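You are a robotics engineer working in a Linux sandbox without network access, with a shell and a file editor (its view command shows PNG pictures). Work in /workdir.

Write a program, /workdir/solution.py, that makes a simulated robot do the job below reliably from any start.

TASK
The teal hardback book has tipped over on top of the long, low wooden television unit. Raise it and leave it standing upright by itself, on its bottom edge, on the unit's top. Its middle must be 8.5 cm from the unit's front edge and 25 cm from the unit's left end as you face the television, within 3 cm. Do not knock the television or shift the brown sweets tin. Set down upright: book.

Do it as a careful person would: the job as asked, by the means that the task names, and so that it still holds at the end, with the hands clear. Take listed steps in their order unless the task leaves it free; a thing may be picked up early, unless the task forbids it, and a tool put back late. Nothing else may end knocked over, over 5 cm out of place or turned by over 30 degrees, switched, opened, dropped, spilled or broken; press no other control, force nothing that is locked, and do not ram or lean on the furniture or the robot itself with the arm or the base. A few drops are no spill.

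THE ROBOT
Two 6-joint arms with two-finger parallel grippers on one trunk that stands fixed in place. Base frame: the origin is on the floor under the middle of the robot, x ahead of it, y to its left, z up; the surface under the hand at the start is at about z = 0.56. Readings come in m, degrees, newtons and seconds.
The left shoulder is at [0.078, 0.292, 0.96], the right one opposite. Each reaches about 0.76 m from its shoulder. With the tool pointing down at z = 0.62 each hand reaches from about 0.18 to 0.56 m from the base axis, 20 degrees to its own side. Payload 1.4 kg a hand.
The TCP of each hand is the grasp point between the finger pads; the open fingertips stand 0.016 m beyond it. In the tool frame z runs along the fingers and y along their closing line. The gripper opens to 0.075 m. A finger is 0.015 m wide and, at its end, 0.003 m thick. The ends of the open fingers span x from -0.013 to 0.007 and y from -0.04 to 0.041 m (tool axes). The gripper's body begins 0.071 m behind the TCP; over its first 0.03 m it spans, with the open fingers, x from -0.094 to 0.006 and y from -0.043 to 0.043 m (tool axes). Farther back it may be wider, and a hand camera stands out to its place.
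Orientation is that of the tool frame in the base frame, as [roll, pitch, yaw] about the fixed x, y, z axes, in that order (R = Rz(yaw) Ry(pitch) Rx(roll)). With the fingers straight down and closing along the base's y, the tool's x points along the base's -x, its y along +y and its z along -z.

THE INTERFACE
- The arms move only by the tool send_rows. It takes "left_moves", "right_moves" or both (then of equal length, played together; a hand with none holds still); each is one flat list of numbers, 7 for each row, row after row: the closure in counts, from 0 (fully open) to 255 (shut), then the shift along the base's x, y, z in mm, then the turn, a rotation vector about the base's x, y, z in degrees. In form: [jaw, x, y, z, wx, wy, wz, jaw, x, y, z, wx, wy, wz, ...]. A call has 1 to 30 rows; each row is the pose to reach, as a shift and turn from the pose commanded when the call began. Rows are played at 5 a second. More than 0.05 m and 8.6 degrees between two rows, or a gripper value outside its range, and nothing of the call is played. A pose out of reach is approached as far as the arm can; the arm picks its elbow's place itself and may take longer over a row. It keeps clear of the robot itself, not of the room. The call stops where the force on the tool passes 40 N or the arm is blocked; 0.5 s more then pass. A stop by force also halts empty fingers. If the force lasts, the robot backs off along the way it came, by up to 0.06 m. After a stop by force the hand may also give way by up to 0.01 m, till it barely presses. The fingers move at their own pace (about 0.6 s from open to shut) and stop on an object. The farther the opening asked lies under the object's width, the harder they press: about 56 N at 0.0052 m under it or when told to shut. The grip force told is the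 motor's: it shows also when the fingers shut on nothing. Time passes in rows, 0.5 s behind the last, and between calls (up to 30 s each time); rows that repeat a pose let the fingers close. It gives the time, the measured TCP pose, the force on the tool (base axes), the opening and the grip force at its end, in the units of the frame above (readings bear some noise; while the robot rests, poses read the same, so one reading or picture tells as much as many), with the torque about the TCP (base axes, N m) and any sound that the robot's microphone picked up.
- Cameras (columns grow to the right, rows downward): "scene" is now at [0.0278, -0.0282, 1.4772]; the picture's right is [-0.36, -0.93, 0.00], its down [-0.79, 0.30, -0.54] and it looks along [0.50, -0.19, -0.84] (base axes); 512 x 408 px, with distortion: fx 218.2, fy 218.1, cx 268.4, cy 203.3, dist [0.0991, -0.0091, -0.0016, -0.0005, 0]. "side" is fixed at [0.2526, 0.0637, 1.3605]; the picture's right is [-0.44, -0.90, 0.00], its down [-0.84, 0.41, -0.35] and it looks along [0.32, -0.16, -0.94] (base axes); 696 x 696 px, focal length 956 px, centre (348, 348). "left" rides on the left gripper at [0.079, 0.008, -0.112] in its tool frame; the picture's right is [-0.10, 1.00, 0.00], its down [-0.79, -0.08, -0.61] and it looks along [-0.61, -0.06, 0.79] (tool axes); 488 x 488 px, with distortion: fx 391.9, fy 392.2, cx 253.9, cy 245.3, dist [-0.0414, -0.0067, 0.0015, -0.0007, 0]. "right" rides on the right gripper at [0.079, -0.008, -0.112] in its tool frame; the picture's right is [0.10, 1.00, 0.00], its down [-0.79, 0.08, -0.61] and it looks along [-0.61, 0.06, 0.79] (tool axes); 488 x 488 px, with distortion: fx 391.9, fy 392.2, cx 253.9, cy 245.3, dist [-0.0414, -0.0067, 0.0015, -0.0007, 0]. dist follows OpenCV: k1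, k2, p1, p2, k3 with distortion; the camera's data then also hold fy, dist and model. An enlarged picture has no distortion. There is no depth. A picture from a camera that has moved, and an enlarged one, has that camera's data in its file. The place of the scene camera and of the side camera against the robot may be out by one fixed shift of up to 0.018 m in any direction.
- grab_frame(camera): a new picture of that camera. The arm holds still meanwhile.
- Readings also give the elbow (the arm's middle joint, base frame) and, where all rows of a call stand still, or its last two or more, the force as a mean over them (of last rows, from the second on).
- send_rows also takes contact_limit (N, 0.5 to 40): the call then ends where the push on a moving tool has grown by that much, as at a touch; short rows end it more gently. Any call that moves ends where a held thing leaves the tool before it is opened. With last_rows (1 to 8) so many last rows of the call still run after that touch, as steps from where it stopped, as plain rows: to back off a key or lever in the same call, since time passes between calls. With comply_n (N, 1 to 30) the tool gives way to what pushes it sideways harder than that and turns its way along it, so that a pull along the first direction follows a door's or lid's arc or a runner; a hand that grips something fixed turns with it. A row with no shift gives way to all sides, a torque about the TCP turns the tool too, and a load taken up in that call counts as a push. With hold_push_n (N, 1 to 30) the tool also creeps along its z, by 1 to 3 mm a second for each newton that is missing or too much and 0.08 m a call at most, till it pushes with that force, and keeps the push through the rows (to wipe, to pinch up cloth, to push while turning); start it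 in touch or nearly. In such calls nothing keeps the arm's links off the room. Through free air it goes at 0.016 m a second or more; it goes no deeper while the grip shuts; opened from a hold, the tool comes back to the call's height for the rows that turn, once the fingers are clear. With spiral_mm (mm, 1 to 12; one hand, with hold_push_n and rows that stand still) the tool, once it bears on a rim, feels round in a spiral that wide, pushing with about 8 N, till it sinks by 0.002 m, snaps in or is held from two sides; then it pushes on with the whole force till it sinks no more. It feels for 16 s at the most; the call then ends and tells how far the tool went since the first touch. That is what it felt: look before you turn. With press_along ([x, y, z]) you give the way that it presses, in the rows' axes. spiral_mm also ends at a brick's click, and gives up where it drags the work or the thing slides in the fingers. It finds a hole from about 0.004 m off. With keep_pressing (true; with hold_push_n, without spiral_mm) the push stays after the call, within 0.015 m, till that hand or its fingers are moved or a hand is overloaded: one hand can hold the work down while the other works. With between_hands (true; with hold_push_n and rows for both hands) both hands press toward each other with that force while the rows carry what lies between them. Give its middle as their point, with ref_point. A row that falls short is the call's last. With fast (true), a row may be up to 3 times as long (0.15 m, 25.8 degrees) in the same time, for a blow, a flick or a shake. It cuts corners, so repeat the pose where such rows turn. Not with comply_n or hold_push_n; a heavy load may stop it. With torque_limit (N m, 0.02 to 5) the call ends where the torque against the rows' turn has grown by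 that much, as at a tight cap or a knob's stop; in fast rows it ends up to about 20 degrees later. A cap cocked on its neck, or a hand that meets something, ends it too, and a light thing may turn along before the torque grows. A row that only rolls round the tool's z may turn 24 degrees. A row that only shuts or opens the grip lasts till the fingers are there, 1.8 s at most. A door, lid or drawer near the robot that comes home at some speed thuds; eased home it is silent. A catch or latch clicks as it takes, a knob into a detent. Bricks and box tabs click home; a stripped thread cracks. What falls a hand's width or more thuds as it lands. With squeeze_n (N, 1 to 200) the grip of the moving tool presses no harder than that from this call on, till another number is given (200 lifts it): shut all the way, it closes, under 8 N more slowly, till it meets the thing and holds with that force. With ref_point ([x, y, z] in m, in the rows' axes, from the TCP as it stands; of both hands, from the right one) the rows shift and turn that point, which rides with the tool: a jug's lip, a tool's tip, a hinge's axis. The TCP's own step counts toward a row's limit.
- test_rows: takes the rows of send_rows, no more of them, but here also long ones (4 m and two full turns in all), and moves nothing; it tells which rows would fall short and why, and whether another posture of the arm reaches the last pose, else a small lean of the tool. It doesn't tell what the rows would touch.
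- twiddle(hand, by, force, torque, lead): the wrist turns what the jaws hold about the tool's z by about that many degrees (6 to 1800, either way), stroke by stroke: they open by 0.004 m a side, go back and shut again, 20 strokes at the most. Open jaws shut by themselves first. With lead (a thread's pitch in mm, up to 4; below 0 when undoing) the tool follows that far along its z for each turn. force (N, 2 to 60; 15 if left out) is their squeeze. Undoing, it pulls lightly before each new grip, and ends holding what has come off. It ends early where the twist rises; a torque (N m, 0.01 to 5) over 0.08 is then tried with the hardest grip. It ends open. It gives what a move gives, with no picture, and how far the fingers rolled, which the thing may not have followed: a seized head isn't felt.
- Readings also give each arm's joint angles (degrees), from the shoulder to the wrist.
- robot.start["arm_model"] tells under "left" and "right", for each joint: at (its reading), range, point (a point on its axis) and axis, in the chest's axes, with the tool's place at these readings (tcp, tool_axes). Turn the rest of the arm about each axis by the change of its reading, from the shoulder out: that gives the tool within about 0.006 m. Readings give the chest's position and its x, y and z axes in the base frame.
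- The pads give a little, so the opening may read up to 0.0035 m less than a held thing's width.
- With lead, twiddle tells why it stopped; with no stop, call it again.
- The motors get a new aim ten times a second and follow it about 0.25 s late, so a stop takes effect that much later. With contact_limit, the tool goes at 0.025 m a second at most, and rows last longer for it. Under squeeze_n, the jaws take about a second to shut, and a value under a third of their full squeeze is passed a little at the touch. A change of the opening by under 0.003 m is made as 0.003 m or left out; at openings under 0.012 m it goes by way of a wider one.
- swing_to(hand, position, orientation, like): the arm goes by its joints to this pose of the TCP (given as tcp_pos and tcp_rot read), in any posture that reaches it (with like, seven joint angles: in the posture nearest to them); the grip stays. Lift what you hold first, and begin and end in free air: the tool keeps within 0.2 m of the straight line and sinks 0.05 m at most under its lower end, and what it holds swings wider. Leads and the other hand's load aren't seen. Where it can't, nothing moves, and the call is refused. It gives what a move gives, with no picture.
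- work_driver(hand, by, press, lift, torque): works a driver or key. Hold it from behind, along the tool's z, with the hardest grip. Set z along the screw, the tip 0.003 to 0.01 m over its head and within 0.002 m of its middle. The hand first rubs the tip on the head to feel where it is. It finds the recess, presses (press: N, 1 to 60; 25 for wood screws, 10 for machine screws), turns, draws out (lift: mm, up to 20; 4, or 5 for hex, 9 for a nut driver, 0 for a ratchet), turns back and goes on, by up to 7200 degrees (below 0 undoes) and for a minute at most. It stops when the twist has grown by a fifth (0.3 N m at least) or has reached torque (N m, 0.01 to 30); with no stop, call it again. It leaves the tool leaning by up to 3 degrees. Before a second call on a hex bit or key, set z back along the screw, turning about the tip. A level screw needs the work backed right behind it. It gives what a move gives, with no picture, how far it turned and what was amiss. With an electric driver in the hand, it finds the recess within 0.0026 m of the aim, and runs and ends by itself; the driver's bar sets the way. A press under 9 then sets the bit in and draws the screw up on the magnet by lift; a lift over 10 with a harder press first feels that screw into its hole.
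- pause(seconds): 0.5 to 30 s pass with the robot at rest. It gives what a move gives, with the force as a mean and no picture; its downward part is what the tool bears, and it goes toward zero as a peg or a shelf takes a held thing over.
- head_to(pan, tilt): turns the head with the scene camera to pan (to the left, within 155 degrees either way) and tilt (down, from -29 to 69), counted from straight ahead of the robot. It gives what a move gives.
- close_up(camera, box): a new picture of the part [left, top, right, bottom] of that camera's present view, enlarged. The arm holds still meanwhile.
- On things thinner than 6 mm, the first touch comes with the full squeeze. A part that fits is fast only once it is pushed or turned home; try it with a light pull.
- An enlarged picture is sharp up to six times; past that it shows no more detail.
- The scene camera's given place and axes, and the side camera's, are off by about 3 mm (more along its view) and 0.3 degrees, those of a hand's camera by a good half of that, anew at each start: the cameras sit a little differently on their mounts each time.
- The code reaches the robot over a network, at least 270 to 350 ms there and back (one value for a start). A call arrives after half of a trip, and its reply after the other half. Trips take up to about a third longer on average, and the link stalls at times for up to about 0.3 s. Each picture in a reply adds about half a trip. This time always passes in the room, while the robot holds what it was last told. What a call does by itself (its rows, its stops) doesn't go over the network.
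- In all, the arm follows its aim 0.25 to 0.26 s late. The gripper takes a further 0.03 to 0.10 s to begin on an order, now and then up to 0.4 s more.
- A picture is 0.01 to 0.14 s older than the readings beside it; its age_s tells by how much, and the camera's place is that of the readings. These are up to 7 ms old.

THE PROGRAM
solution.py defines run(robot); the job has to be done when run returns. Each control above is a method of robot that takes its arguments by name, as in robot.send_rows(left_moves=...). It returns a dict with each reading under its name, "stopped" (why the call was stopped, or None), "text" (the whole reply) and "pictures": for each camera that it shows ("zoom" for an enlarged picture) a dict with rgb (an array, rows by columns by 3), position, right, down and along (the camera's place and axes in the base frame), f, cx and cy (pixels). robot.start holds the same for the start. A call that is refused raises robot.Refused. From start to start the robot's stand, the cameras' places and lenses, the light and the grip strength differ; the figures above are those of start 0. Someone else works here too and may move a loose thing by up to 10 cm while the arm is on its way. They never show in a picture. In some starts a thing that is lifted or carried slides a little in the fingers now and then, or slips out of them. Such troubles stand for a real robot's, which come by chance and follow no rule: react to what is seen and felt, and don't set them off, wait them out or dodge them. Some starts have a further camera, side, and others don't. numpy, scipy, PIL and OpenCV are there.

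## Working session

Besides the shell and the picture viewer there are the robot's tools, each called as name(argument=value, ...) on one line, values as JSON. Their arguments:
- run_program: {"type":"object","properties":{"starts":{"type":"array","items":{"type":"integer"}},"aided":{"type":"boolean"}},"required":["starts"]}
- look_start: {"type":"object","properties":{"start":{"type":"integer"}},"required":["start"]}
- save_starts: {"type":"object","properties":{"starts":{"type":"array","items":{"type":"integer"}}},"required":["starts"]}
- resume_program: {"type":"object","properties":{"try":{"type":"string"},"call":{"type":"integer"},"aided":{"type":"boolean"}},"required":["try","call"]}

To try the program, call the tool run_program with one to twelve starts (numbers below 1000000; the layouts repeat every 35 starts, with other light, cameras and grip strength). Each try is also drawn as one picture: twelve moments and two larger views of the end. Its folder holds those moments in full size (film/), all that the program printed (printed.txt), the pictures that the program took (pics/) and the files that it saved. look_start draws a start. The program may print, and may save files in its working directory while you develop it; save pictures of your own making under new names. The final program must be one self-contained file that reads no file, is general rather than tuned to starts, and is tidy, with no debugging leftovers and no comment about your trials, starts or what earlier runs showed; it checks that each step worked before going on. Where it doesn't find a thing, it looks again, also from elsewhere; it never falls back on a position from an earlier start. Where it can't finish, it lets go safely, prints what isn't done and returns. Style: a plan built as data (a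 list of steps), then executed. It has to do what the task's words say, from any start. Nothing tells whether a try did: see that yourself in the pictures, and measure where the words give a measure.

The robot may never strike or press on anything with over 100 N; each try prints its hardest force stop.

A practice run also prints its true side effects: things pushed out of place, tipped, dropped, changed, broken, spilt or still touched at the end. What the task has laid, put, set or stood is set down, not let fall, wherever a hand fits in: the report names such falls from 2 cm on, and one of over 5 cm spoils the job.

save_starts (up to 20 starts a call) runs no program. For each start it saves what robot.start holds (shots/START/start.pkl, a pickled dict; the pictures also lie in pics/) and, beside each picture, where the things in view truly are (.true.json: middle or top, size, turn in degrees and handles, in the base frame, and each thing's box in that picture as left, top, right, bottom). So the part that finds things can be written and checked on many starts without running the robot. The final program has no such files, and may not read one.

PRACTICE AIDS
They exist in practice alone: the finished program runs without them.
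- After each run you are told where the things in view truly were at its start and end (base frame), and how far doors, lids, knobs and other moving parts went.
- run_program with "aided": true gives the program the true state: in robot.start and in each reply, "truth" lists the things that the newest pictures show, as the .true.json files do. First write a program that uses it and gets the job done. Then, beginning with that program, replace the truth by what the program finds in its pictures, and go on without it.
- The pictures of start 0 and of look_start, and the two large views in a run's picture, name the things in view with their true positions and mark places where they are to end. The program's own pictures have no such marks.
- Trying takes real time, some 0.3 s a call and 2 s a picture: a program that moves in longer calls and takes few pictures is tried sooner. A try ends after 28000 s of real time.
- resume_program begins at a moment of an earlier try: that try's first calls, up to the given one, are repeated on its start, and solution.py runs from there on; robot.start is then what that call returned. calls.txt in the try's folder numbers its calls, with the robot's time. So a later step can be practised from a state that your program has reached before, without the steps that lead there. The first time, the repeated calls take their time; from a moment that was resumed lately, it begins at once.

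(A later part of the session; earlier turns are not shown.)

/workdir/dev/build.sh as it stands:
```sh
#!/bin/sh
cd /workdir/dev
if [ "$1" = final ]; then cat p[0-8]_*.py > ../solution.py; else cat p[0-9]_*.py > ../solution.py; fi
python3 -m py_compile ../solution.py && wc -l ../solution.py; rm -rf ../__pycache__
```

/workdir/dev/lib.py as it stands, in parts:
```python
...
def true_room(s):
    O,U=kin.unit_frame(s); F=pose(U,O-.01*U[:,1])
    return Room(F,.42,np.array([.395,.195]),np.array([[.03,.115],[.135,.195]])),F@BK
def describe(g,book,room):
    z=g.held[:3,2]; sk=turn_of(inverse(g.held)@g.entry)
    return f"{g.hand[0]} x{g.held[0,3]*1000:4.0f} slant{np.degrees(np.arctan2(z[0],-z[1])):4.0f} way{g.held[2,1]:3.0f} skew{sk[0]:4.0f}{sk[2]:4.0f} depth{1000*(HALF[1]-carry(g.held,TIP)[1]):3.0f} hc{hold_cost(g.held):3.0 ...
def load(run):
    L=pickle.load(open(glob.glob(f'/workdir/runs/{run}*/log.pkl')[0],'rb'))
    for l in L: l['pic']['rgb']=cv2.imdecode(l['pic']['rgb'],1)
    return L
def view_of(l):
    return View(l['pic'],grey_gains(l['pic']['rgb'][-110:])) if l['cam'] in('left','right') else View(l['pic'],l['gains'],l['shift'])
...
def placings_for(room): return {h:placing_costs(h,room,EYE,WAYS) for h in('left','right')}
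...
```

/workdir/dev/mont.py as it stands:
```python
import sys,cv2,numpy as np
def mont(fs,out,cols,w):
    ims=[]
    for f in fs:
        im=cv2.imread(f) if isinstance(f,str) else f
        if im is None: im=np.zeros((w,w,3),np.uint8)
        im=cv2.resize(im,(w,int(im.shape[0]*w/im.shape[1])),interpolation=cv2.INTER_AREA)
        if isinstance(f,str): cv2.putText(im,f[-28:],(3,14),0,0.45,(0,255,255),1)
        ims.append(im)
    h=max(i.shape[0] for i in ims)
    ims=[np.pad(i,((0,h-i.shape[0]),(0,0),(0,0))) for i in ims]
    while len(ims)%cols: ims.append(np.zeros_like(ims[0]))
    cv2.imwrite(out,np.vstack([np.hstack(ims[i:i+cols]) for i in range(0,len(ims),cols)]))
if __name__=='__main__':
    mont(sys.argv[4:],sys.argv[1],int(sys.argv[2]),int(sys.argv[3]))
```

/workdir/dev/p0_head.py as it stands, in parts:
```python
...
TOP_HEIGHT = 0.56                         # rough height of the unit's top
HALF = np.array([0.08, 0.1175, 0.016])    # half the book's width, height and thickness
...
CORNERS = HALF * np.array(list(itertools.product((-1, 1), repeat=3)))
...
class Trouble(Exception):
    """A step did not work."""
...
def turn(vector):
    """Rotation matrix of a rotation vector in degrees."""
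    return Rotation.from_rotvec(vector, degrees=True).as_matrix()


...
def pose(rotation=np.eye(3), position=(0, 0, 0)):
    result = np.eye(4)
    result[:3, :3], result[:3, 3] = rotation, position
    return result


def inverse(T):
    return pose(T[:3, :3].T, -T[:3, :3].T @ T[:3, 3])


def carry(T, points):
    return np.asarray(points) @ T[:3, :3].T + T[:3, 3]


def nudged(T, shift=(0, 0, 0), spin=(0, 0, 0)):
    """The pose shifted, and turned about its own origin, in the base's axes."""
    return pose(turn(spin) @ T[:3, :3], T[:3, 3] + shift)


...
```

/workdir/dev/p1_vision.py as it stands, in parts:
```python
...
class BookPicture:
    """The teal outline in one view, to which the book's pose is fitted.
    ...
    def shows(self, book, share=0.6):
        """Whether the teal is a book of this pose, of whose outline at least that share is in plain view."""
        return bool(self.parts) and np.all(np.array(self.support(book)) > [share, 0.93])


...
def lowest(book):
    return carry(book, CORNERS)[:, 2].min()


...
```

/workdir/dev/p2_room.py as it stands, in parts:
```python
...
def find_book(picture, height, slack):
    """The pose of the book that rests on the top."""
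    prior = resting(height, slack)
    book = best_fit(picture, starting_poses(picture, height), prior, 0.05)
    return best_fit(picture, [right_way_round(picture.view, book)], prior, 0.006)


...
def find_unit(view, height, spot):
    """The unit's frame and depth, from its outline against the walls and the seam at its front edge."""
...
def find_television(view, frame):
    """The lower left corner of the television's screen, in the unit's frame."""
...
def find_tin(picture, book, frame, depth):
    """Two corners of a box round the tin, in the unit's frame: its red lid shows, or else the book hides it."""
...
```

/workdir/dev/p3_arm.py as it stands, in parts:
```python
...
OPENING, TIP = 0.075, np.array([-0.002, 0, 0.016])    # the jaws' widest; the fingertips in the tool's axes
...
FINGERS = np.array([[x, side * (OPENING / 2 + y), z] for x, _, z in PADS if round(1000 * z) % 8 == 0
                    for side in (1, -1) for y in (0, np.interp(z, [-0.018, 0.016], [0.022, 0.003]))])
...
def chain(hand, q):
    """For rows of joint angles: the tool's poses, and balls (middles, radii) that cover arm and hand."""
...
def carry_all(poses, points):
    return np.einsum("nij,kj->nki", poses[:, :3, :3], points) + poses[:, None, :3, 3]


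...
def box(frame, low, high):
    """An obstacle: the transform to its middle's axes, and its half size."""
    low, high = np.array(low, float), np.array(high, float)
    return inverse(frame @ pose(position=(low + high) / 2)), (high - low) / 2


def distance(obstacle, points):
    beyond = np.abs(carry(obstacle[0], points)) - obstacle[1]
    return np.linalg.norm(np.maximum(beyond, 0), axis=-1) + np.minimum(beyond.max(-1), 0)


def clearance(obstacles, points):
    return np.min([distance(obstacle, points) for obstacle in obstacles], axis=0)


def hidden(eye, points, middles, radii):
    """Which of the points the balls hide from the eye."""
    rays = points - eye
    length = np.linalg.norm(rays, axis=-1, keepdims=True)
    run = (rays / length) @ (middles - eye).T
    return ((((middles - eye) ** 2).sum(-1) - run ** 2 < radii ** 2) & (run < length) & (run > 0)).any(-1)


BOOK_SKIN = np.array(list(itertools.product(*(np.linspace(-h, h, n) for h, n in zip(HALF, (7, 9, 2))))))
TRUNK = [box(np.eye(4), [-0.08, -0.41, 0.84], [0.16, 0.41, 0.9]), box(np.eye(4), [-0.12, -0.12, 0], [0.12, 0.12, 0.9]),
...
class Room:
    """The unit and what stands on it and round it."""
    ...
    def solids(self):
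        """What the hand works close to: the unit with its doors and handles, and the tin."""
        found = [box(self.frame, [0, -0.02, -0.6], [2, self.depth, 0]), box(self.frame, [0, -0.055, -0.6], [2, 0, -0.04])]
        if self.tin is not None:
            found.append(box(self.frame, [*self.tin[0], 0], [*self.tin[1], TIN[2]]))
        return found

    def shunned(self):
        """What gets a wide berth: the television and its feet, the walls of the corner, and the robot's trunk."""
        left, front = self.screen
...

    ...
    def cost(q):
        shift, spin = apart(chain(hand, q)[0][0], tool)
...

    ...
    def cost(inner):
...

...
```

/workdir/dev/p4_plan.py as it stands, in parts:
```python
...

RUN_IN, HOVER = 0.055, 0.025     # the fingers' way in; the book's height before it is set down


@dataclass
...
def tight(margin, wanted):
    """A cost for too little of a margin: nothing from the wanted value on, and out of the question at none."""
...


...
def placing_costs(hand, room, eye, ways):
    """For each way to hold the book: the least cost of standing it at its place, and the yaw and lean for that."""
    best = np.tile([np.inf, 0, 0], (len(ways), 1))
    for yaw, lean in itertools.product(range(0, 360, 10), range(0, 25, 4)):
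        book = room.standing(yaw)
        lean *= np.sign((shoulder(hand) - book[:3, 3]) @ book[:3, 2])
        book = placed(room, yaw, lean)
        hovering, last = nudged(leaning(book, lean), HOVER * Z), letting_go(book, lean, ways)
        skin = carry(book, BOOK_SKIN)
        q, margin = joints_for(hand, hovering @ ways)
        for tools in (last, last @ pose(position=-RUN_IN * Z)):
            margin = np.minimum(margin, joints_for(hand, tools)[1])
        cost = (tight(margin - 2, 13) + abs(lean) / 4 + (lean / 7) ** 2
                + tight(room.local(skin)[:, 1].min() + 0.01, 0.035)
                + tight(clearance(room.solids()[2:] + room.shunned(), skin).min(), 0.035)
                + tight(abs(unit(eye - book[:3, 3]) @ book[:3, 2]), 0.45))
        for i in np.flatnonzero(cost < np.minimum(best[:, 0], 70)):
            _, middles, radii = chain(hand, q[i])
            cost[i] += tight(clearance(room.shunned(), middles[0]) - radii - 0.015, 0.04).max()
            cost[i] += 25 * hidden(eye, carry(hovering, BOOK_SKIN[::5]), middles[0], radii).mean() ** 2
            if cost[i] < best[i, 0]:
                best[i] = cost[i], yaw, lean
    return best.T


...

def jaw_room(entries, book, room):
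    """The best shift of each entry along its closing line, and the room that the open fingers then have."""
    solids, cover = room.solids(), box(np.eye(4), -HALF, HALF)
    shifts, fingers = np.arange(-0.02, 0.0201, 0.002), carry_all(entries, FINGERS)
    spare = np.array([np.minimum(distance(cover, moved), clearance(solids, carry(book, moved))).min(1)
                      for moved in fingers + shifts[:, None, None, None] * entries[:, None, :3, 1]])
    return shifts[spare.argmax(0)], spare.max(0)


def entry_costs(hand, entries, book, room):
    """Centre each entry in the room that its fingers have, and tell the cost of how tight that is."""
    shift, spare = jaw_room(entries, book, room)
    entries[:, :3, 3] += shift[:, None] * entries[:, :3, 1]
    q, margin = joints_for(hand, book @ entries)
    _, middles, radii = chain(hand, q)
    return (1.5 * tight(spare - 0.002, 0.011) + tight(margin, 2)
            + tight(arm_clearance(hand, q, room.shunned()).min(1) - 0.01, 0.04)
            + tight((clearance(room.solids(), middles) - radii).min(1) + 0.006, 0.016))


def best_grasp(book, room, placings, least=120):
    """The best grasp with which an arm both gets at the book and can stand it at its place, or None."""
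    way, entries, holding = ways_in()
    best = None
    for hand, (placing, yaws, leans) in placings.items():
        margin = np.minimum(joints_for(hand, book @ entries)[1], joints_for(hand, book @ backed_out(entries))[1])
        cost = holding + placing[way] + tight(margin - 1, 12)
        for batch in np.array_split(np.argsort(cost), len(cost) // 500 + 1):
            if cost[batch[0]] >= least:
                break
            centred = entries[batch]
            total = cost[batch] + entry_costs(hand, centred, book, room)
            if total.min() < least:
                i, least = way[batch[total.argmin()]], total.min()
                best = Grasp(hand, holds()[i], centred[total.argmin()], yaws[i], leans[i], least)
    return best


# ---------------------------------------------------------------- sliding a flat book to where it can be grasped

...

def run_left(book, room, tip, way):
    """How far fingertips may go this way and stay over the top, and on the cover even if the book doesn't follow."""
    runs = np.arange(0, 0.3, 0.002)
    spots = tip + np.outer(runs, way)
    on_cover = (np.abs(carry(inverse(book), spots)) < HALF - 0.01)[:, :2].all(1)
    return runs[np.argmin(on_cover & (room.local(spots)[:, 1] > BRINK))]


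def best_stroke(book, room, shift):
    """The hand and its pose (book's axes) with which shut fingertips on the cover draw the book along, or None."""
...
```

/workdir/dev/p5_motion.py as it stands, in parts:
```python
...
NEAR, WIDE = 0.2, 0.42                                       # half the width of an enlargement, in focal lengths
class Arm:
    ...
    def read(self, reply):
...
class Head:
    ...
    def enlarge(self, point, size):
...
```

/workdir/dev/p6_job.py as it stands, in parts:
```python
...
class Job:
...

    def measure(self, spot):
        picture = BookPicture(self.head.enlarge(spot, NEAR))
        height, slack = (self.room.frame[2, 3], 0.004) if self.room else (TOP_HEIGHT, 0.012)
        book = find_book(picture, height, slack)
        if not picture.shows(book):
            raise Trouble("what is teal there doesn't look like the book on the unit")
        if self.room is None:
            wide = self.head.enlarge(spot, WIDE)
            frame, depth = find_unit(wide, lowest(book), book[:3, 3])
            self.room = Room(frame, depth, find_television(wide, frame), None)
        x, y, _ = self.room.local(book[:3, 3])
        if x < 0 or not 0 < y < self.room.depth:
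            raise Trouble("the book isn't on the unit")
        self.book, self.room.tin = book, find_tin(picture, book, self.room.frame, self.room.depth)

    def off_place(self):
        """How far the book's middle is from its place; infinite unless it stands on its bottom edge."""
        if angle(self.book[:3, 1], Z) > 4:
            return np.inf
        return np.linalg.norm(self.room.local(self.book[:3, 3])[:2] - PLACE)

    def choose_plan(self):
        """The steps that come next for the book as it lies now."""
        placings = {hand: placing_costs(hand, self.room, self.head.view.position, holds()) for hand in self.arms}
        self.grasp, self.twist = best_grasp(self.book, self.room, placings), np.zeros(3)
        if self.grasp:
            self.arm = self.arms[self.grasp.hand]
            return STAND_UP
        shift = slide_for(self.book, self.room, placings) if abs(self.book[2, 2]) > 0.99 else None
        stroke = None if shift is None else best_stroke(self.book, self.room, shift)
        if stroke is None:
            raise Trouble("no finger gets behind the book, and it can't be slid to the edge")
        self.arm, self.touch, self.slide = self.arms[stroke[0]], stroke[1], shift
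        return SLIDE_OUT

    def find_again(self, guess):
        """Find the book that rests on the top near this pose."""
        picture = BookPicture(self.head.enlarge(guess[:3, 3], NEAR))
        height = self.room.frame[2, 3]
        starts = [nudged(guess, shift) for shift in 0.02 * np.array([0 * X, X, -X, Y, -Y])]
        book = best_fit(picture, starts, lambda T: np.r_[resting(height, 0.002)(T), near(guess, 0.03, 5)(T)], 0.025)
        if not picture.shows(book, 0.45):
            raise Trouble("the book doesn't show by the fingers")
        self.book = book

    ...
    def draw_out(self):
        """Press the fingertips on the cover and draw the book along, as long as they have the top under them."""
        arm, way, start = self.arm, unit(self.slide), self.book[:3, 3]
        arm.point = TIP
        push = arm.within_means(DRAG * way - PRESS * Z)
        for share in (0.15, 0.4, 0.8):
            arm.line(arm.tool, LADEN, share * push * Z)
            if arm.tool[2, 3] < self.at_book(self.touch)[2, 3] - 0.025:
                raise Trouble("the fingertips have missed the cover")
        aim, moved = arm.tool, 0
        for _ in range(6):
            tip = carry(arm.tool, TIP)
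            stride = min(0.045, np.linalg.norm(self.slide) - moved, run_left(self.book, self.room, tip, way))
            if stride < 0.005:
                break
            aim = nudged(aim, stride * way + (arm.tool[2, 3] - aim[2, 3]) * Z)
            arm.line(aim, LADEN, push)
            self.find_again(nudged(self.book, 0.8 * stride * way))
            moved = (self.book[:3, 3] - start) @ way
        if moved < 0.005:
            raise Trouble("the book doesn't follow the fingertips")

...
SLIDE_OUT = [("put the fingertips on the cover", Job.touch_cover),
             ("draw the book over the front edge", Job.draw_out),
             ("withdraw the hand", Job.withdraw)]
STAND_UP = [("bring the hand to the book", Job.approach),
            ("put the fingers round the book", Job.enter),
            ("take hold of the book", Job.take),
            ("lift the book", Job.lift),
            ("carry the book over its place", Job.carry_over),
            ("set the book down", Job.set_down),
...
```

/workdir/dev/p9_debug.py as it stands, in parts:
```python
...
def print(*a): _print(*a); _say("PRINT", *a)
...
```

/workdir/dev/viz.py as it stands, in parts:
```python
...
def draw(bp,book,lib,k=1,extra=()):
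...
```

```bash
cd /workdir && cut -c1-250 runs/025_start16/trace.txt; cd dev; python3 show.py 025_start16 all 400
```

```text
* find the book and the furniture (call 0)
   #6 measure c[203.  183.6  36.4] up[-13.9   0.8 -76.1] yaw-3 low-0.0 sup[0.97, 1.0] TRUE [0.674, -0.019, 0.595] yaw45.0 tilt90 z[0.56, 0.629]
   room [660.5 244.7 556.6] depth 0.420 tv [391.4 193.9] tin [ 34.  106.5 142.  189.5]
* put the fingertips on the cover (call 6)
     #8 r q[ 37.9  59.3  94.   -2.1 111.3  92.2] e[ 0.2 -0.4  0.7 -0.1  0.8 -0.1] mm[-1.9 -1.9  0.6] deg0.8 w75.0 F[0. 0. 0.] R[ 0 -1  1]
   #9 check_unmoved c[203.  183.6  36.4] up[-13.9   0.8 -76.1] yaw-3 low-0.0 sup[0.9, 1.0] TRUE [0.674, -0.019, 0.595] yaw45.0 tilt90 z[0.56, 0.629] tin [0.734, 0.092, 0.577]
   #10 sight shift[13.3 10.  -4.6] twist[ 2.3 -1.9  0.5] sup[0.88, 1.0]
     #11 r q[ 38.   59.3  94.2  -2.2 111.4  92.2] e[ 0.3 -0.4  0.9 -0.2  0.9 -0.1] mm[-3.1 -2.1 -0.2] deg0.9 w0.0 F[0. 0. 0.] R[0 1 1]
     #12 r q[ 29.8  80.7  60.   10.3 108.   84.7] e[ 0.3 -1.1  1.6 -0.8  0.5 -0. ] mm[-1.4  1.   4. ] deg0.6 w0.0 F[0. 0. 0.] R[-6 -3  3]
   #13 check_unmoved c[203.  183.6  36.4] up[-13.9   0.8 -76.1] yaw-3 low-0.0 sup[0.83, 1.0] TRUE [0.674, -0.019, 0.595] yaw45.0 tilt90 z[0.56, 0.629] tin [0.734, 0.092, 0.577]
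     #14 r q[ 29.7  86.6  53.4  11.5 107.9  84.6] e[ 0.2 -1.2  0.1  1.3  0.4 -0.1] mm[1.4 1.8 9.4] deg0.5 w0.0 F[0. 0. 0.] R[-2  1  1]
   stroke right [ 52.6  68.5 -29.4] z [-38.4  42.6 -81.9] shift [  0. -80.   0.]
* draw the book over the front edge (call 14)
     #15 r q[ 29.8  86.2  53.3  10.9 108.   84.5] e[ 0.1 -0.4 -0.1 -0.6  0.1 -0.1] mm[4.  3.1 5.6] deg1.0 w0.0 F[-0.   0.  -2.7] R[-4 -2  6]
     #16 r q[ 29.9  85.4  53.3  10.7 108.   84.4] e[ 0.1 -0.8 -0.  -0.2  0.  -0.1] mm[4.2 3.6 8.4] deg1.0 w0.0 F[-0.   0.  -7.2] R[ 0 -1 10]
     #17 r q[ 30.   84.1  54.3   9.7 108.   84.5] e[ 0.1 -1.3  1.  -1.  -0.   0.1] mm[ 4.   3.5 10.2] deg1.3 w0.0 F[ -0.    0.  -14.4] R[-2 -1 21]
     #18 r q[ 33.9  80.7  61.9   4.8 110.8  89.7] e[-0.8 -0.6  1.3 -2.9  0.3  0.9] mm[10.3 -5.1  5.3] deg3.0 w0.0 F[ -5.8   5.2 -18. ] R[10 -5 19]
   #19 find_again c[201.9 166.1  34.8] up[-13.6   0.7 -76.4] yaw-4 low-1.1 sup[0.86, 1.0] TRUE [0.661, -0.006, 0.594] yaw43.0 tilt90 z[0.56, 0.629] tin [0.735, 0.093, 0.578]
     #20 r q[ 38.2  79.   65.2   6.1 112.   92.9] e[-0.3  0.   1.  -1.6 -0.3  0.6] mm[ 0.8 -1.8 -2.3] deg1.2 w0.0 F[ -5.8   5.2 -18. ] R[ 7 -6 18]
   #21 find_again c[206.2 135.2  34.1] up[-12.8   0.8 -77.1] yaw-8 low-1.0 sup[0.81, 1.0] TRUE [0.634, 0.011, 0.594] yaw40.0 tilt90 z[0.56, 0.628] tin [0.735, 0.093, 0.577]
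     #22 r q[ 39.   79.1  65.2   6.6 113.6  94.3] e[-0.8  0.1  0.6 -1.1  0.6  0.8] mm[ 6.2 -8.2 -1.3] deg1.9 w0.0 F[ -5.8   5.2 -18. ] R[  5 -10  22]
   #23 find_again c[203.9 136.6  30.9] up[-11.8   0.2 -78.2] yaw-8 low-1.5 sup[0.85, 1.0] TRUE [0.634, 0.012, 0.594] yaw40.0 tilt90 z[0.56, 0.628] tin [0.735, 0.093, 0.577]
     #24 r q[ 39.4  79.   65.5   6.5 114.2  95. ] e[-1.3 -0.1  0.7 -1.3  0.8  0.6] mm[ 10.2 -12.1  -0. ] deg2.4 w0.0 F[ -5.8   5.2 -18. ] R[  6 -10  22]
   #25 find_again c[204.5 136.   31.8] up[-11.9   0.3 -78.1] yaw-8 low-1.1 sup[0.87, 1.0] TRUE [0.634, 0.012, 0.594] yaw40.0 tilt90 z[0.56, 0.628] tin [0.735, 0.093, 0.577]
     #26 r q[ 40.2  78.9  65.7   7.1 114.8  95.7] e[-1.2 -0.   0.7 -0.8  1.1  0.7] mm[  8.5 -12.9  -1.2] deg2.4 w0.0 F[ -5.8   5.2 -18. ] R[  5 -11  22]
   #27 find_again c[204.6 135.3  31.9] up[-12.1   0.3 -77.9] yaw-8 low-1.0 sup[0.84, 1.0] TRUE [0.634, 0.012, 0.594] yaw40.0 tilt90 z[0.56, 0.628] tin [0.735, 0.093, 0.577]
* withdraw the hand (call 27)
     #29 r q[ 40.5  79.5  66.5   7.2 115.2  95.6] e[ 0.3  0.6  0.8  0.1  0.4 -0.1] mm[-7.9 -4.3 -9.8] deg1.5 w0.0 F[0. 0. 0.] R[ 0  0 -3]
     #30 r q[ 40.6  70.8  72.6  10.2 115.7  95.4] e[ 0.1 -0.1  1.  -0.5  0.5 -0.2] mm[-3.1 -3.3 -3.3] deg0.7 w0.0 F[0. 0. 0.] R[ 3  3 -3]
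     #32 r q[ 24.2 -15.1  64.4 -10.5  90.1  23.6] e[ 0.2 -0.1 -0.6 -0.5  0.1 -0.4] mm[-5.9 -2.2  5.5] deg1.2 w0.0 F[0. 0. 0.] R[-2  1 -5]
     #33 r q[ 24.2 -15.2  64.4 -10.7  89.9  23.2] e[ 0.2 -0.2 -0.6 -0.7 -0.1 -0.8] mm[-7.4 -2.6  6.4] deg1.6 w75.0 F[0. 0. 0.] R[0 1 0]
* find the book and the furniture (call 33)
   #38 measure c[202.9 136.4  28.6] up[-12.3  -0.2 -77.7] yaw-8 low-4.5 sup[0.91, 1.0] TRUE [0.633, 0.012, 0.594] yaw40.0 tilt90 z[0.56, 0.628]
   room [673.8 254.7 551.9] depth 0.420 tv [391.4 193.9] tin [ 34.  106.5 142.  189.5]
   #39 check_unmoved c[202.9 136.4  28.6] up[-12.3  -0.2 -77.7] yaw-8 low-4.5 sup[0.92, 1.0] TRUE [0.633, 0.012, 0.594] yaw40.0 tilt90 z[0.56, 0.628]
```

View /workdir/dev/m1.png

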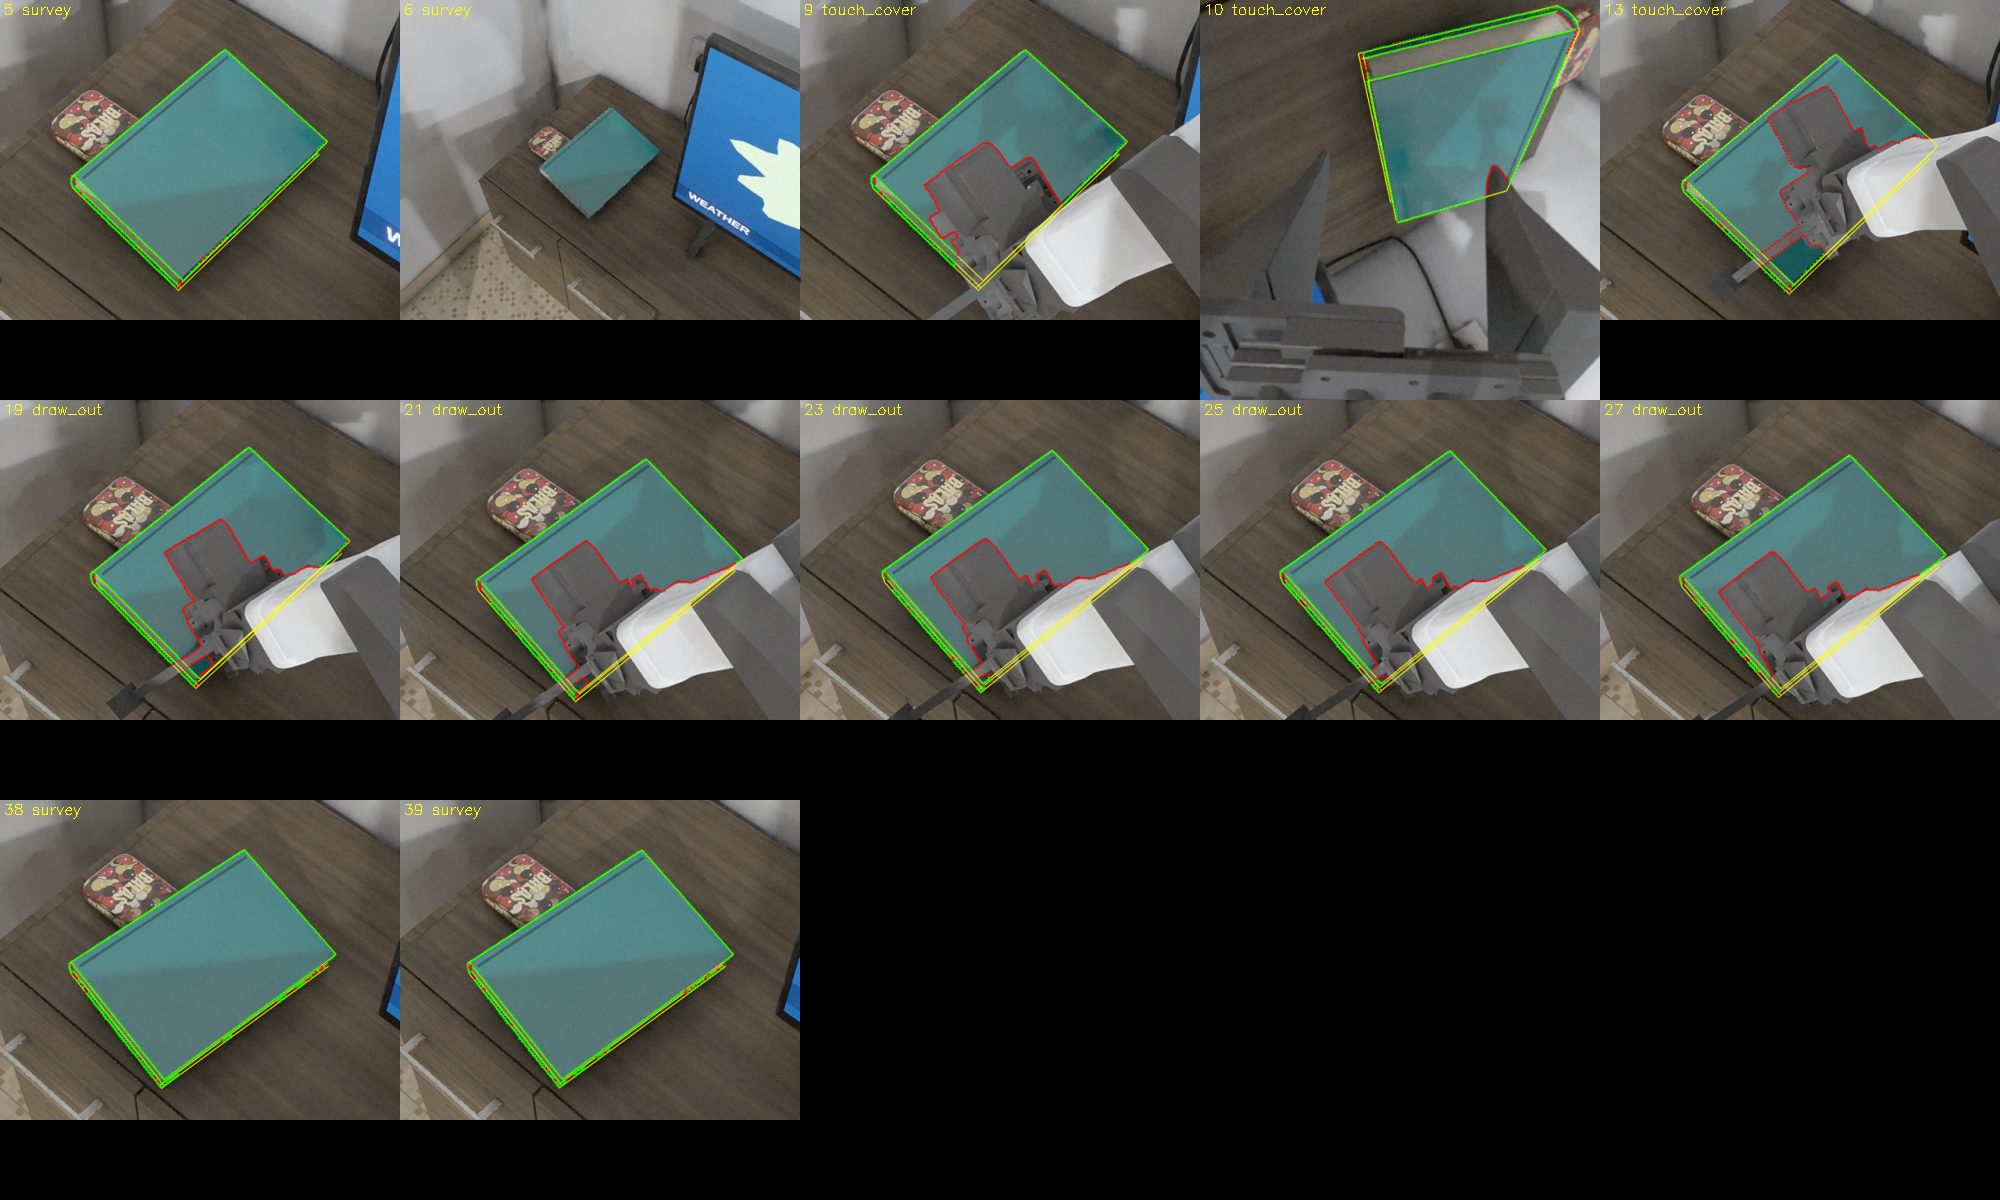

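```bash
cd /workdir/dev && cat viz.py && cat > t19.py <<'E'
exec(open('lib.py').read())
import viz
L={l['n']:l for l in load(sys.argv[1])}; l=L[int(sys.argv[2])]
bp=BookPicture(view_of(l)); a=viz.draw(bp,l['fit'],globals())
raw=np.clip(bp.view.rgb*1.6,0,255).astype(np.uint8)[...,::-1]
k=a.shape[1]/raw.shape[1]; print(raw.shape,k)
x0,y0,x1,y1=map(float,sys.argv[3:7]); H,W=raw.shape[:2]
c=lambda im:cv2.resize(im[int(y0*im.shape[0]):int(y1*im.shape[0]),int(x0*im.shape[1]):int(x1*im.shape[1])],(900,int(900*(y1-y0)*H/((x1-x0)*W))),interpolation=cv2.INTER_CUBIC)
cv2.imwrite('m1.png',np.hstack([c(raw),c(a)]))
E
python3 t19.py 025_start16 38 .12 .45 .7 .95
```

```text
import cv2,numpy as np
def draw(bp,book,lib,k=1,extra=()):
    im=np.ascontiguousarray(np.clip(255*(bp.view.rgb[...,::-1]/255)**.7,0,255).astype(np.uint8))
    im=cv2.resize(im,None,fx=k,fy=k,interpolation=cv2.INTER_CUBIC)
    P=lambda p:tuple(np.clip(np.round(((p+.5)*k-.5)*16),-1e6,1e6).astype(int))
    if book is not None:
        edges,n,d=bp.match(book)
        for e in bp.view.project(lib['carry'](book,edges)): cv2.line(im,P(e[0]),P(e[1]),(0,255,255),1,cv2.LINE_AA,4)
        for p,x in zip(bp.points,d): cv2.circle(im,P(p),14,(0,255,0) if x<2 else (0,0,255),-1,cv2.LINE_AA,4)
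    for a,b in extra: cv2.line(im,P(bp.view.project(a)),P(bp.view.project(b)),(255,0,255),1,cv2.LINE_AA,4)
    return im
(410, 512, 3) 1.0
```

View /workdir/dev/m1.png

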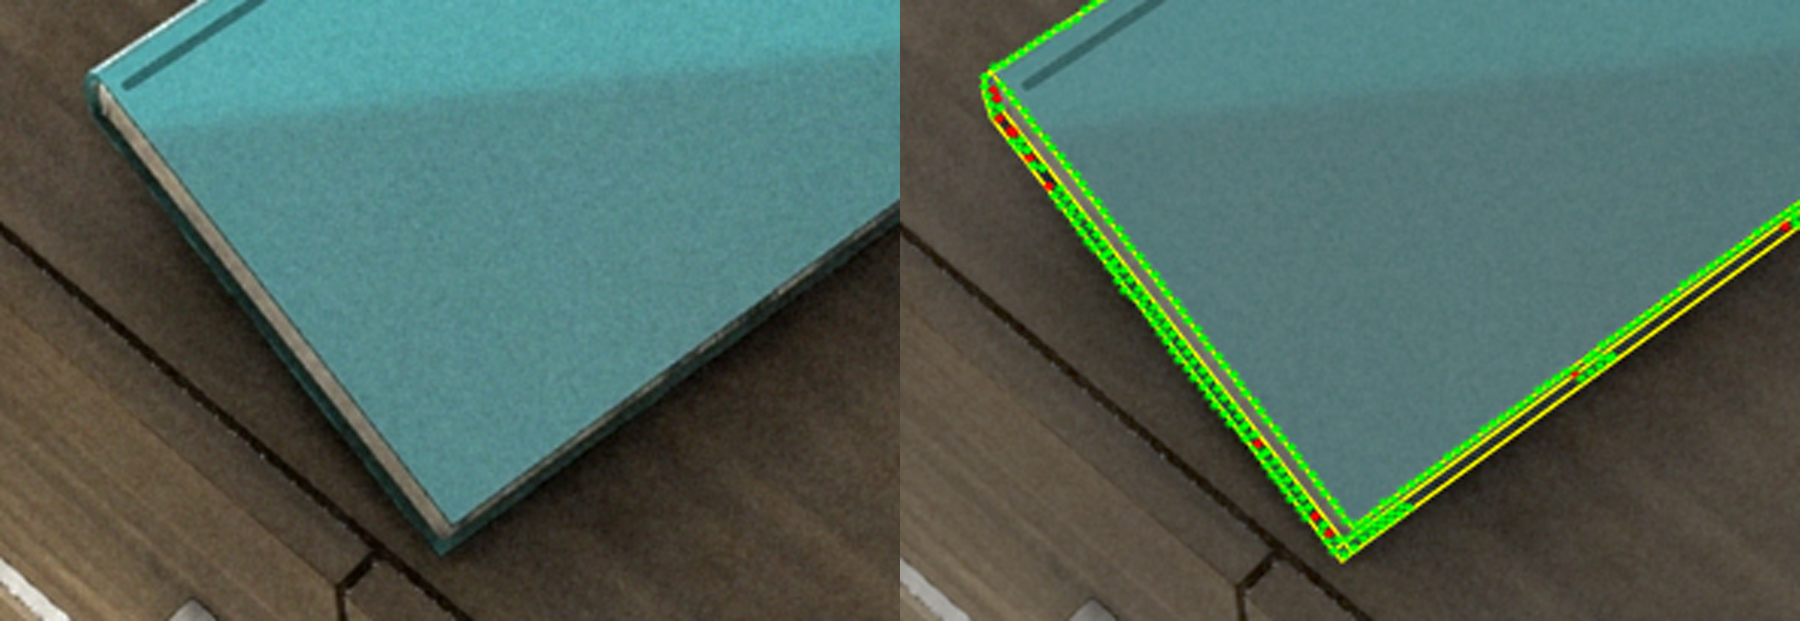

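```bash
cd /workdir/dev && python3 - <<'E'
s=open('p4_plan.py').read()
a=s.index('# ---------------------------------------------------------------- sliding'); b=s.index('def run_left')
s=s[:a]+'''# ---------------------------------------------------------------- sliding the book to where it can be grasped

OVERHANG, PROPPED_OVERHANG = 0.066, 0.025     # how far a flat book is to pass the seam, and one that lies on the tin
BRINK = 0.035                                 # how far inside the seam the fingertips stop
PRESS, DRAG = 22.0, 9.5                       # the fingertips' push on the cover and along it, in N


def slide_for(book, room, placings, least):
    """The shift that brings the book's top edge over the unit's front, if its grasp then costs under `least`."""
    local, flat = inverse(room.frame) @ book, abs(book[2, 2]) > 0.995
    overhang = OVERHANG + 0.06 * abs(local[0, 1]) if flat else PROPPED_OVERHANG
    out = max(-overhang - carry(local, CORNERS)[:, 1].min(), 0.04 - local[1, 3])
    skin, things = carry(book, BOOK_SKIN), room.shunned() + (room.solids()[2:] if flat else [])
    best = None
    for along in (0, 0.045, 0.09, -0.045) if flat else (0,):
        shift = room.frame[:3, :3] @ [along, out, 0]
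        passing = [clearance(things, skin + share * shift).min() for share in np.linspace(0, 1, 9)]
        if np.linalg.norm(shift) > 0.012 and min(passing) > min(passing[0] - 0.002, 0.015):
            grasp = best_grasp(nudged(book, shift), room, placings, least - 100 * abs(along))
            if grasp:
                best, least = shift, grasp.cost + 100 * abs(along)
    return best


'''+s[b:]
s=s.replace('def best_grasp(book, room, placings, least=120):','def best_grasp(book, room, placings, least=WORST):')
s=s.replace('''before it is set down
''','''before it is set down
WORST = 120                      # the cost from which a grasp isn't tried
''',1)
open('p4_plan.py','w').write(s)
s=open('p6_job.py').read()
a=s.index('    def measure'); b=s.index('    def off_place')
s=s[:a]+'''    def measure(self, spot):
        picture, wide = BookPicture(self.head.enlarge(spot, NEAR)), self.head.enlarge(spot, WIDE)
        height, slack = (self.room.frame[2, 3], 0.004) if self.room else (TOP_HEIGHT, 0.012)
        book = find_book(picture, height, slack)
        if not picture.shows(book):
            raise Trouble("what is teal there doesn't look like the book on the unit")
        if self.room is None:
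            frame, depth = find_unit(wide, lowest(book), book[:3, 3])
            self.room = Room(frame, depth, find_television(wide, frame), None)
        x, y, _ = self.room.local(book[:3, 3])
        sunk, ray = self.room.frame[2, 3] - lowest(book), book[:3, 3] - wide.position
        if x < 0 or not 0 < y < self.room.depth or abs(sunk) > 0.02:
            raise Trouble("the book isn't on the unit's top")
        self.book = nudged(book, sunk * ray / ray[2])
        self.room.tin = find_tin(BookPicture(wide), self.book, self.room.frame, self.room.depth)

'''+s[b:]
a=s.index('        if self.grasp:\n            self.arm = self.arms'); b=s.index('    def find_again')
s=s[:a]+'''        if abs(self.book[2, 2]) > 0.9:
            self.slide = slide_for(self.book, self.room, placings, self.grasp.cost - 12 if self.grasp else WORST)
            stroke = None if self.slide is None else best_stroke(self.book, self.room, self.slide)
            if stroke:
                self.arm, self.touch = self.arms[stroke[0]], stroke[1]
                return SLIDE_OUT
        if self.grasp is None:
            raise Trouble("no finger gets behind the book, and it can't be slid to the edge")
        self.arm = self.arms[self.grasp.hand]
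        return STAND_UP

'''+s[b:]
s=s.replace('''            tip = carry(arm.tool, TIP)
            stride = min(0.045, np.linalg.norm(self.slide) - moved, run_left(self.book, self.room, tip, way))
            if stride < 0.005:
                break
''','''            free = run_left(self.book, self.room, carry(arm.tool, TIP), way)
            stride = min(0.045, np.linalg.norm(self.slide) - moved, free)
            if stride < 0.005 or free < 0.012:
                break
''')
open('p6_job.py','w').write(s)
E
cat > t7.py <<'E'
exec(open('lib.py').read())
th=np.radians(13.8); w=np.array([np.cos(th),0,-np.sin(th)]); h=np.array([0,-1.,0])
def plan(b,room,P):
    g=best_grasp(b,room,P); sh=slide_for(b,room,P,g.cost-12 if g else WORST); st=None if sh is None else best_stroke(b,room,sh)
    out=describe(g,b,room) if g else 'None'
    if sh is not None:
        b2=nudged(b,sh); out=out[-9:]+' SLIDE %s %s -> %s'%(sh@room.frame[:3,:3],st and (st[0],(carry(st[1],TIP)[:2]*1000).round().tolist()),describe(best_grasp(b2,room,P),b2,room))
    return out
if __name__=='__main__':
  for s in map(int,sys.argv[1:]):
    room,book=true_room(s); t0=time.time(); P=placings_for(room)
    for name,b in (('init',book),('back',room.frame@pose(turn(-3*Z)@np.c_[w,h,np.cross(w,h)],[.2045,.1847,.035])),('flat',flat(room,.225,.16)),('drop',flat(room,.253,.023,18))):
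        r=plan(b,room,P)
        print('%2d'%s,name,'%4.1fs'%(time.time()-t0),r,flush=True); t0=time.time()
E
(python3 t7.py 0 3 5 8 > a.txt & python3 t7.py 12 16 24 28 > b.txt; wait); cat a.txt b.txt
```

```text
 0 init 18.7s l x -48 slant  18 way  1 skew -20   0 depth 27 hc  5 room 11 pick 28 yaw  40 lean  4 place 12 cost 32.6
 0 back 28.3s cost 78.9 SLIDE [-0.    -0.088  0.   ] ('right', [50.0, 40.0]) -> l x -48 slant  18 way  1 skew -20  -5 depth 27 hc  5 room  7 pick 27 yaw  40 lean  4 place 12 cost 40.6
 0 flat 38.7s None SLIDE [ 0.    -0.108  0.   ] ('right', [25.0, 0.0]) -> l x -36 slant  18 way  1 skew -30  -0 depth 27 hc  4 room  8 pick 27 yaw  40 lean  4 place 11 cost 48.0
 0 drop 22.0s l x -48 slant  54 way  1 skew -25  -0 depth 28 hc  5 room 10 pick 25 yaw  40 lean  4 place 18 cost 39.4
 3 init 12.8s r x -60 slant -18 way  1 skew -25   5 depth 38 hc  6 room 10 pick 16 yaw  10 lean  0 place 56 cost 34.9
 3 back  8.6s r x -60 slant -12 way  1 skew -20   5 depth 32 hc  9 room  6 pick 15 yaw  10 lean  0 place 63 cost 40.2
 3 flat 21.8s None SLIDE [ 0.    -0.108  0.   ] ('right', [0.0, -0.0]) -> r x -12 slant -36 way  1 skew -20  15 depth 31 hc  1 room 10 pick 18 yaw  10 lean  0 place 28 cost 35.5
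 3 drop 11.5s r x -12 slant -30 way  1 skew -20   5 depth 32 hc  1 room 12 pick 18 yaw  10 lean  0 place 33 cost 30.2
 5 init 23.5s l x -48 slant  12 way  1 skew -25   5 depth 27 hc  6 room 10 pick 26 yaw  30 lean 20 place 10 cost 57.6
 5 back 31.8s None SLIDE [-0.    -0.088  0.   ] ('right', [50.0, 40.0]) -> l x -60 slant   6 way  1 skew -25   0 depth 27 hc 12 room  9 pick 27 yaw  30 lean 20 place 10 cost 63.2
 5 flat 48.2s None SLIDE [ 0.045 -0.109  0.   ] ('right', [25.0, 20.0]) -> r x  48 slant -30 way  1 skew -30  10 depth 25 hc  8 room  8 pick 28 yaw   0 lean  0 place 49 cost 54.6
 5 drop 27.6s r x  36 slant -18 way  1 skew -30  10 depth 32 hc  3 room  8 pick 29 yaw   0 lean  0 place 21 cost 49.0
 8 init 21.5s l x -48 slant  12 way  1 skew -25  -0 depth 27 hc  6 room 12 pick 26 yaw  40 lean 12 place 12 cost 45.3
 8 back 28.4s None SLIDE [-0.    -0.088  0.   ] ('right', [50.0, 40.0]) -> l x -48 slant  12 way  1 skew -25  -5 depth 27 hc  6 room  7 pick 27 yaw  40 lean 12 place 12 cost 52.6
 8 flat 42.6s None SLIDE [ 0.    -0.109  0.   ] ('right', [25.0, 20.0]) -> l x -36 slant  12 way  1 skew -30   0 depth 27 hc  5 room  9 pick 25 yaw  40 lean 12 place 10 cost 55.2
 8 drop 26.9s l x -12 slant  48 way -1 skew  20 -25 depth 25 hc  2 room  9 pick 11 yaw  60 lean  0 place 20 cost 47.8
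12 init 24.3s l x -36 slant   6 way  1 skew -30  10 depth 27 hc  6 room  8 pick 24 yaw  40 lean 20 place  8 cost 73.5
12 back 24.6s None SLIDE [ 0.    -0.088  0.   ] ('right', [50.0, 40.0]) -> l x -60 slant   6 way  1 skew -30   5 depth 27 hc 12 room  8 pick 23 yaw  40 lean 20 place 12 cost 72.4
12 flat 38.8s None SLIDE [ 0.    -0.109  0.   ] ('right', [25.0, 20.0]) -> l x  60 slant -48 way  1 skew -30  10 depth 25 hc 11 room  7 pick 15 yaw 240 lean -0 place 16 cost 60.6
12 drop 24.8s l x -36 slant  36 way -1 skew  25 -15 depth 25 hc  4 room  9 pick 13 yaw  90 lean  0 place 15 cost 47.8
16 init 17.5s l x -48 slant  18 way  1 skew -20   0 depth 27 hc  5 room 11 pick 27 yaw  40 lean  8 place 12 cost 36.3
16 back 26.9s cost 85.7 SLIDE [-0.    -0.088  0.   ] ('right', [50.0, 60.0]) -> l x -48 slant  18 way  1 skew -20  -5 depth 27 hc  5 room  7 pick 26 yaw  40 lean  8 place 12 cost 44.2
16 flat 39.4s None SLIDE [-0.    -0.109  0.   ] ('right', [50.0, 40.0]) -> l x -36 slant  18 way  1 skew -30  -0 depth 27 hc  4 room  8 pick 26 yaw  40 lean  8 place 11 cost 51.8
16 drop 20.0s l x -48 slant  54 way  1 skew -25  -0 depth 28 hc  5 room 10 pick 25 yaw  40 lean  4 place 15 cost 40.0
24 init  7.7s l x -48 slant  36 way  1 skew -15   0 depth 40 hc  4 room 11 pick 23 yaw  10 lean  0 place 35 cost 13.0
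24 back  7.7s l x -60 slant  36 way  1 skew -15   5 depth 34 hc  8 room  8 pick 21 yaw  10 lean  0 place 32 cost 26.6
24 flat 24.5s None SLIDE [-0.    -0.109  0.   ] ('left', [0.0, 0.0]) -> l x -24 slant  24 way  1 skew -25  -5 depth 27 hc  2 room 11 pick 23 yaw  10 lean  0 place 43 cost 34.1
24 drop 19.4s l x -48 slant  54 way  1 skew -25  -0 depth 28 hc  5 room 10 pick 26 yaw  20 lean  0 place 32 cost 38.3
28 init 25.0s l x -48 slant   6 way  1 skew -30   0 depth 27 hc  8 room 10 pick 25 yaw  30 lean 24 place 11 cost 68.3
28 back 27.0s None SLIDE [-0.    -0.088  0.   ] ('right', [50.0, 60.0]) -> l x -60 slant   6 way  1 skew -30   0 depth 27 hc 12 room  9 pick 27 yaw  30 lean 24 place 12 cost 71.6
28 flat 42.4s None SLIDE [ 0.045 -0.108  0.   ] ('right', [25.0, 20.0]) -> r x  60 slant -30 way  1 skew -25  10 depth 32 hc  6 room  9 pick 24 yaw   0 lean  0 place 72 cost 46.3
28 drop 21.8s r x  48 slant -18 way  1 skew -25  10 depth 32 hc  5 room 10 pick 26 yaw   0 lean  0 place 43 cost 42.1
```

```bash
cd /workdir/dev && python3 - <<'E'
s=open('p4_plan.py').read()
a=s.index('def jaw_room'); b=s.index('def entry_costs')
s=s[:a]+'''def jaw_room(entries, book, room):
    """The best shift of each entry along its closing line, and the room that the open fingers then have."""
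    solids, cover, fingers = room.solids(), box(np.eye(4), -HALF, HALF), carry_all(entries, FINGERS)

    def spare(shift):
        moved = fingers + shift[:, None, None] * entries[:, None, :3, 1]
        return np.minimum(distance(cover, moved), clearance(solids, carry(book, moved))).min(1)

    shift = np.zeros(len(entries))
    for step in 0.01 / 2 ** np.arange(5):
        shift += step * np.sign(spare(shift + 0.0005) - spare(shift - 0.0005))
    return shift, spare(shift)


'''+s[b:]
open('p4_plan.py','w').write(s)
s=open('p3_arm.py').read()
s=s.replace('''    return np.einsum("nij,kj->nki", poses[:, :3, :3], points) + poses[:, None, :3, 3]''','''    return points @ poses[:, :3, :3].transpose(0, 2, 1) + poses[:, None, :3, 3]''')
s=s.replace('''    beyond = np.abs(carry(obstacle[0], points)) - obstacle[1]
    return np.linalg.norm(np.maximum(beyond, 0), axis=-1) + np.minimum(beyond.max(-1), 0)''','''    to_middle, half = obstacle
    beyond = np.abs(to_middle[:3, :3] @ points.reshape(-1, 3).T + to_middle[:3, 3:]) - half[:, None]
    return (np.sqrt((np.maximum(beyond, 0) ** 2).sum(0)) + np.minimum(beyond.max(0), 0)).reshape(points.shape[:-1])''')
open('p3_arm.py','w').write(s)
E
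OMP_NUM_THREADS=1 python3 -m cProfile -s cumtime t7.py 8 | head -40 | cut -c1-190
```

```text
 8 init 13.9s l x -48 slant  12 way  1 skew -25  -0 depth 27 hc  6 room 12 pick 26 yaw  40 lean 12 place 12 cost 45.3
 8 back  3.8s None SLIDE [-0.    -0.088  0.   ] ('right', [50.0, 40.0]) -> l x -48 slant  12 way  1 skew -25  -5 depth 27 hc  6 room  8 pick 26 yaw  40 lean 12 place 12 cost 52.5
 8 flat  5.3s None SLIDE [ 0.    -0.109  0.   ] ('right', [25.0, 20.0]) -> l x -36 slant  12 way  1 skew -30   0 depth 27 hc  5 room  9 pick 25 yaw  40 lean 12 place 10 cost 55.9
 8 drop  3.5s l x -48 slant  42 way  1 skew -25   5 depth 34 hc  4 room  9 pick 25 yaw  40 lean 12 place 16 cost 46.7
         10561810 function calls (10545590 primitive calls) in 27.164 seconds

   Ordered by: cumulative time

   ncalls  tottime  percall  cumtime  percall filename:lineno(function)
    513/1    0.024    0.000   27.165   27.165 {built-in method builtins.exec}
        1    0.001    0.001   27.165   27.165 t7.py:1(<module>)
        4    0.004    0.001   14.442    3.611 t7.py:3(plan)
       12    0.495    0.041   14.235    1.186 <string>:816(best_grasp)
        1    0.000    0.000   12.074   12.074 <string>:21(placings_for)
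        2    0.297    0.149   12.074    6.037 <string>:750(placing_costs)
      475    0.030    0.000   10.719    0.023 <string>:805(entry_costs)
   298252    8.065    0.000   10.054    0.000 <string>:538(distance)
      479    0.031    0.000    9.168    0.019 <string>:791(jaw_room)
    44696    0.131    0.000    9.033    0.000 <string>:544(clearance)
     5269    0.993    0.000    8.970    0.002 <string>:795(spare)
        4    0.004    0.001    6.162    1.541 <string>:841(slide_for)
    38353    1.878    0.000    4.292    0.000 <string>:479(chain)
     2055    1.863    0.001    3.971    0.002 <string>:502(joints_for)
   863535    3.204    0.000    3.204    0.000 {method 'reduce' of 'numpy.ufunc' objects}
   160940    0.692    0.000    2.086    0.000 <string>:532(box)
    38386    0.100    0.000    2.081    0.000 <string>:574(shunned)
   345925    0.126    0.000    1.657    0.000 {method 'sum' of 'numpy.ndarray' objects}
   345925    0.069    0.000    1.531    0.000 _methods.py:49(_sum)
    48745    1.445    0.000    1.451    0.000 <string>:62(carry)
   230118    0.334    0.000    1.406    0.000 <string>:475(about)
   273411    1.248    0.000    1.248    0.000 <string>:39(turn)
       71    0.003    0.000    1.218    0.017 __init__.py:1(<module>)
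   335650    0.114    0.000    0.893    0.000 {method 'max' of 'numpy.ndarray' objects}
    10275    0.239    0.000    0.866    0.000 <string>:509(<lambda>)
   162470    0.447    0.000    0.846    0.000 <string>:58(inverse)
    37398    0.500    0.000    0.841    0.000 <string>:548(hidden)
   329361    0.309    0.000    0.834    0.000 <string>:52(pose)
   335650    0.063    0.000    0.779    0.000 _methods.py:41(_amax)
      475    0.009    0.000    0.753    0.002 <string>:593(arm_clearance)
     7556    0.277    0.000    0.645    0.000 numeric.py:1556(cross)
```

```bash
cd /workdir/dev && python3 - <<'E'
s=open('p4_plan.py').read()
a=s.index('        for i in np.flatnonzero(cost < np.minimum'); b=s.index('    return best.T')
s=s[:a]+'''        _, middles, radii = chain(hand, q)
        cost += (tight(clearance(room.shunned(), middles) - radii - 0.015, 0.04).max(1)
                 + 25 * share_hidden(eye, carry(hovering, BOOK_SKIN[::5]), middles, radii) ** 2)
        better = cost < best[:, 0]
        best[better, 0], best[better, 1:] = cost[better], (yaw, lean)
'''+s[b:]
open('p4_plan.py','w').write(s)
s=open('p3_arm.py').read()
a=s.index('def hidden'); b=s.index('BOOK_SKIN =')
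s=s[:a]+'''def share_hidden(eye, points, middles, radii):
    """For each row of balls: the share of the points that they hide from the eye."""
    length = np.linalg.norm(points - eye, axis=1)
    run = (middles - eye) @ (points - eye).T / length
    crossed = ((middles - eye) ** 2).sum(-1, keepdims=True) - run ** 2 < radii[:, None] ** 2
    return (crossed & (run < length) & (run > 0)).any(1).mean(1)


'''+s[b:]
open('p3_arm.py','w').write(s)
E
OMP_NUM_THREADS=1 python3 t7.py 8; ./build.sh
```

```text
 8 init  6.3s l x -48 slant  12 way  1 skew -25  -0 depth 27 hc  6 room 12 pick 26 yaw  40 lean 12 place 12 cost 45.3
 8 back  3.7s None SLIDE [-0.    -0.088  0.   ] ('right', [50.0, 40.0]) -> l x -48 slant  12 way  1 skew -25  -5 depth 27 hc  6 room  8 pick 26 yaw  40 lean 12 place 12 cost 52.5
 8 flat  5.3s None SLIDE [ 0.    -0.109  0.   ] ('right', [25.0, 20.0]) -> l x -36 slant  12 way  1 skew -30   0 depth 27 hc  5 room  9 pick 25 yaw  40 lean 12 place 10 cost 55.9
 8 drop  3.6s l x -48 slant  42 way  1 skew -25   5 depth 34 hc  4 room  9 pick 25 yaw  40 lean 12 place 16 cost 46.7
1464 ../solution.py
```

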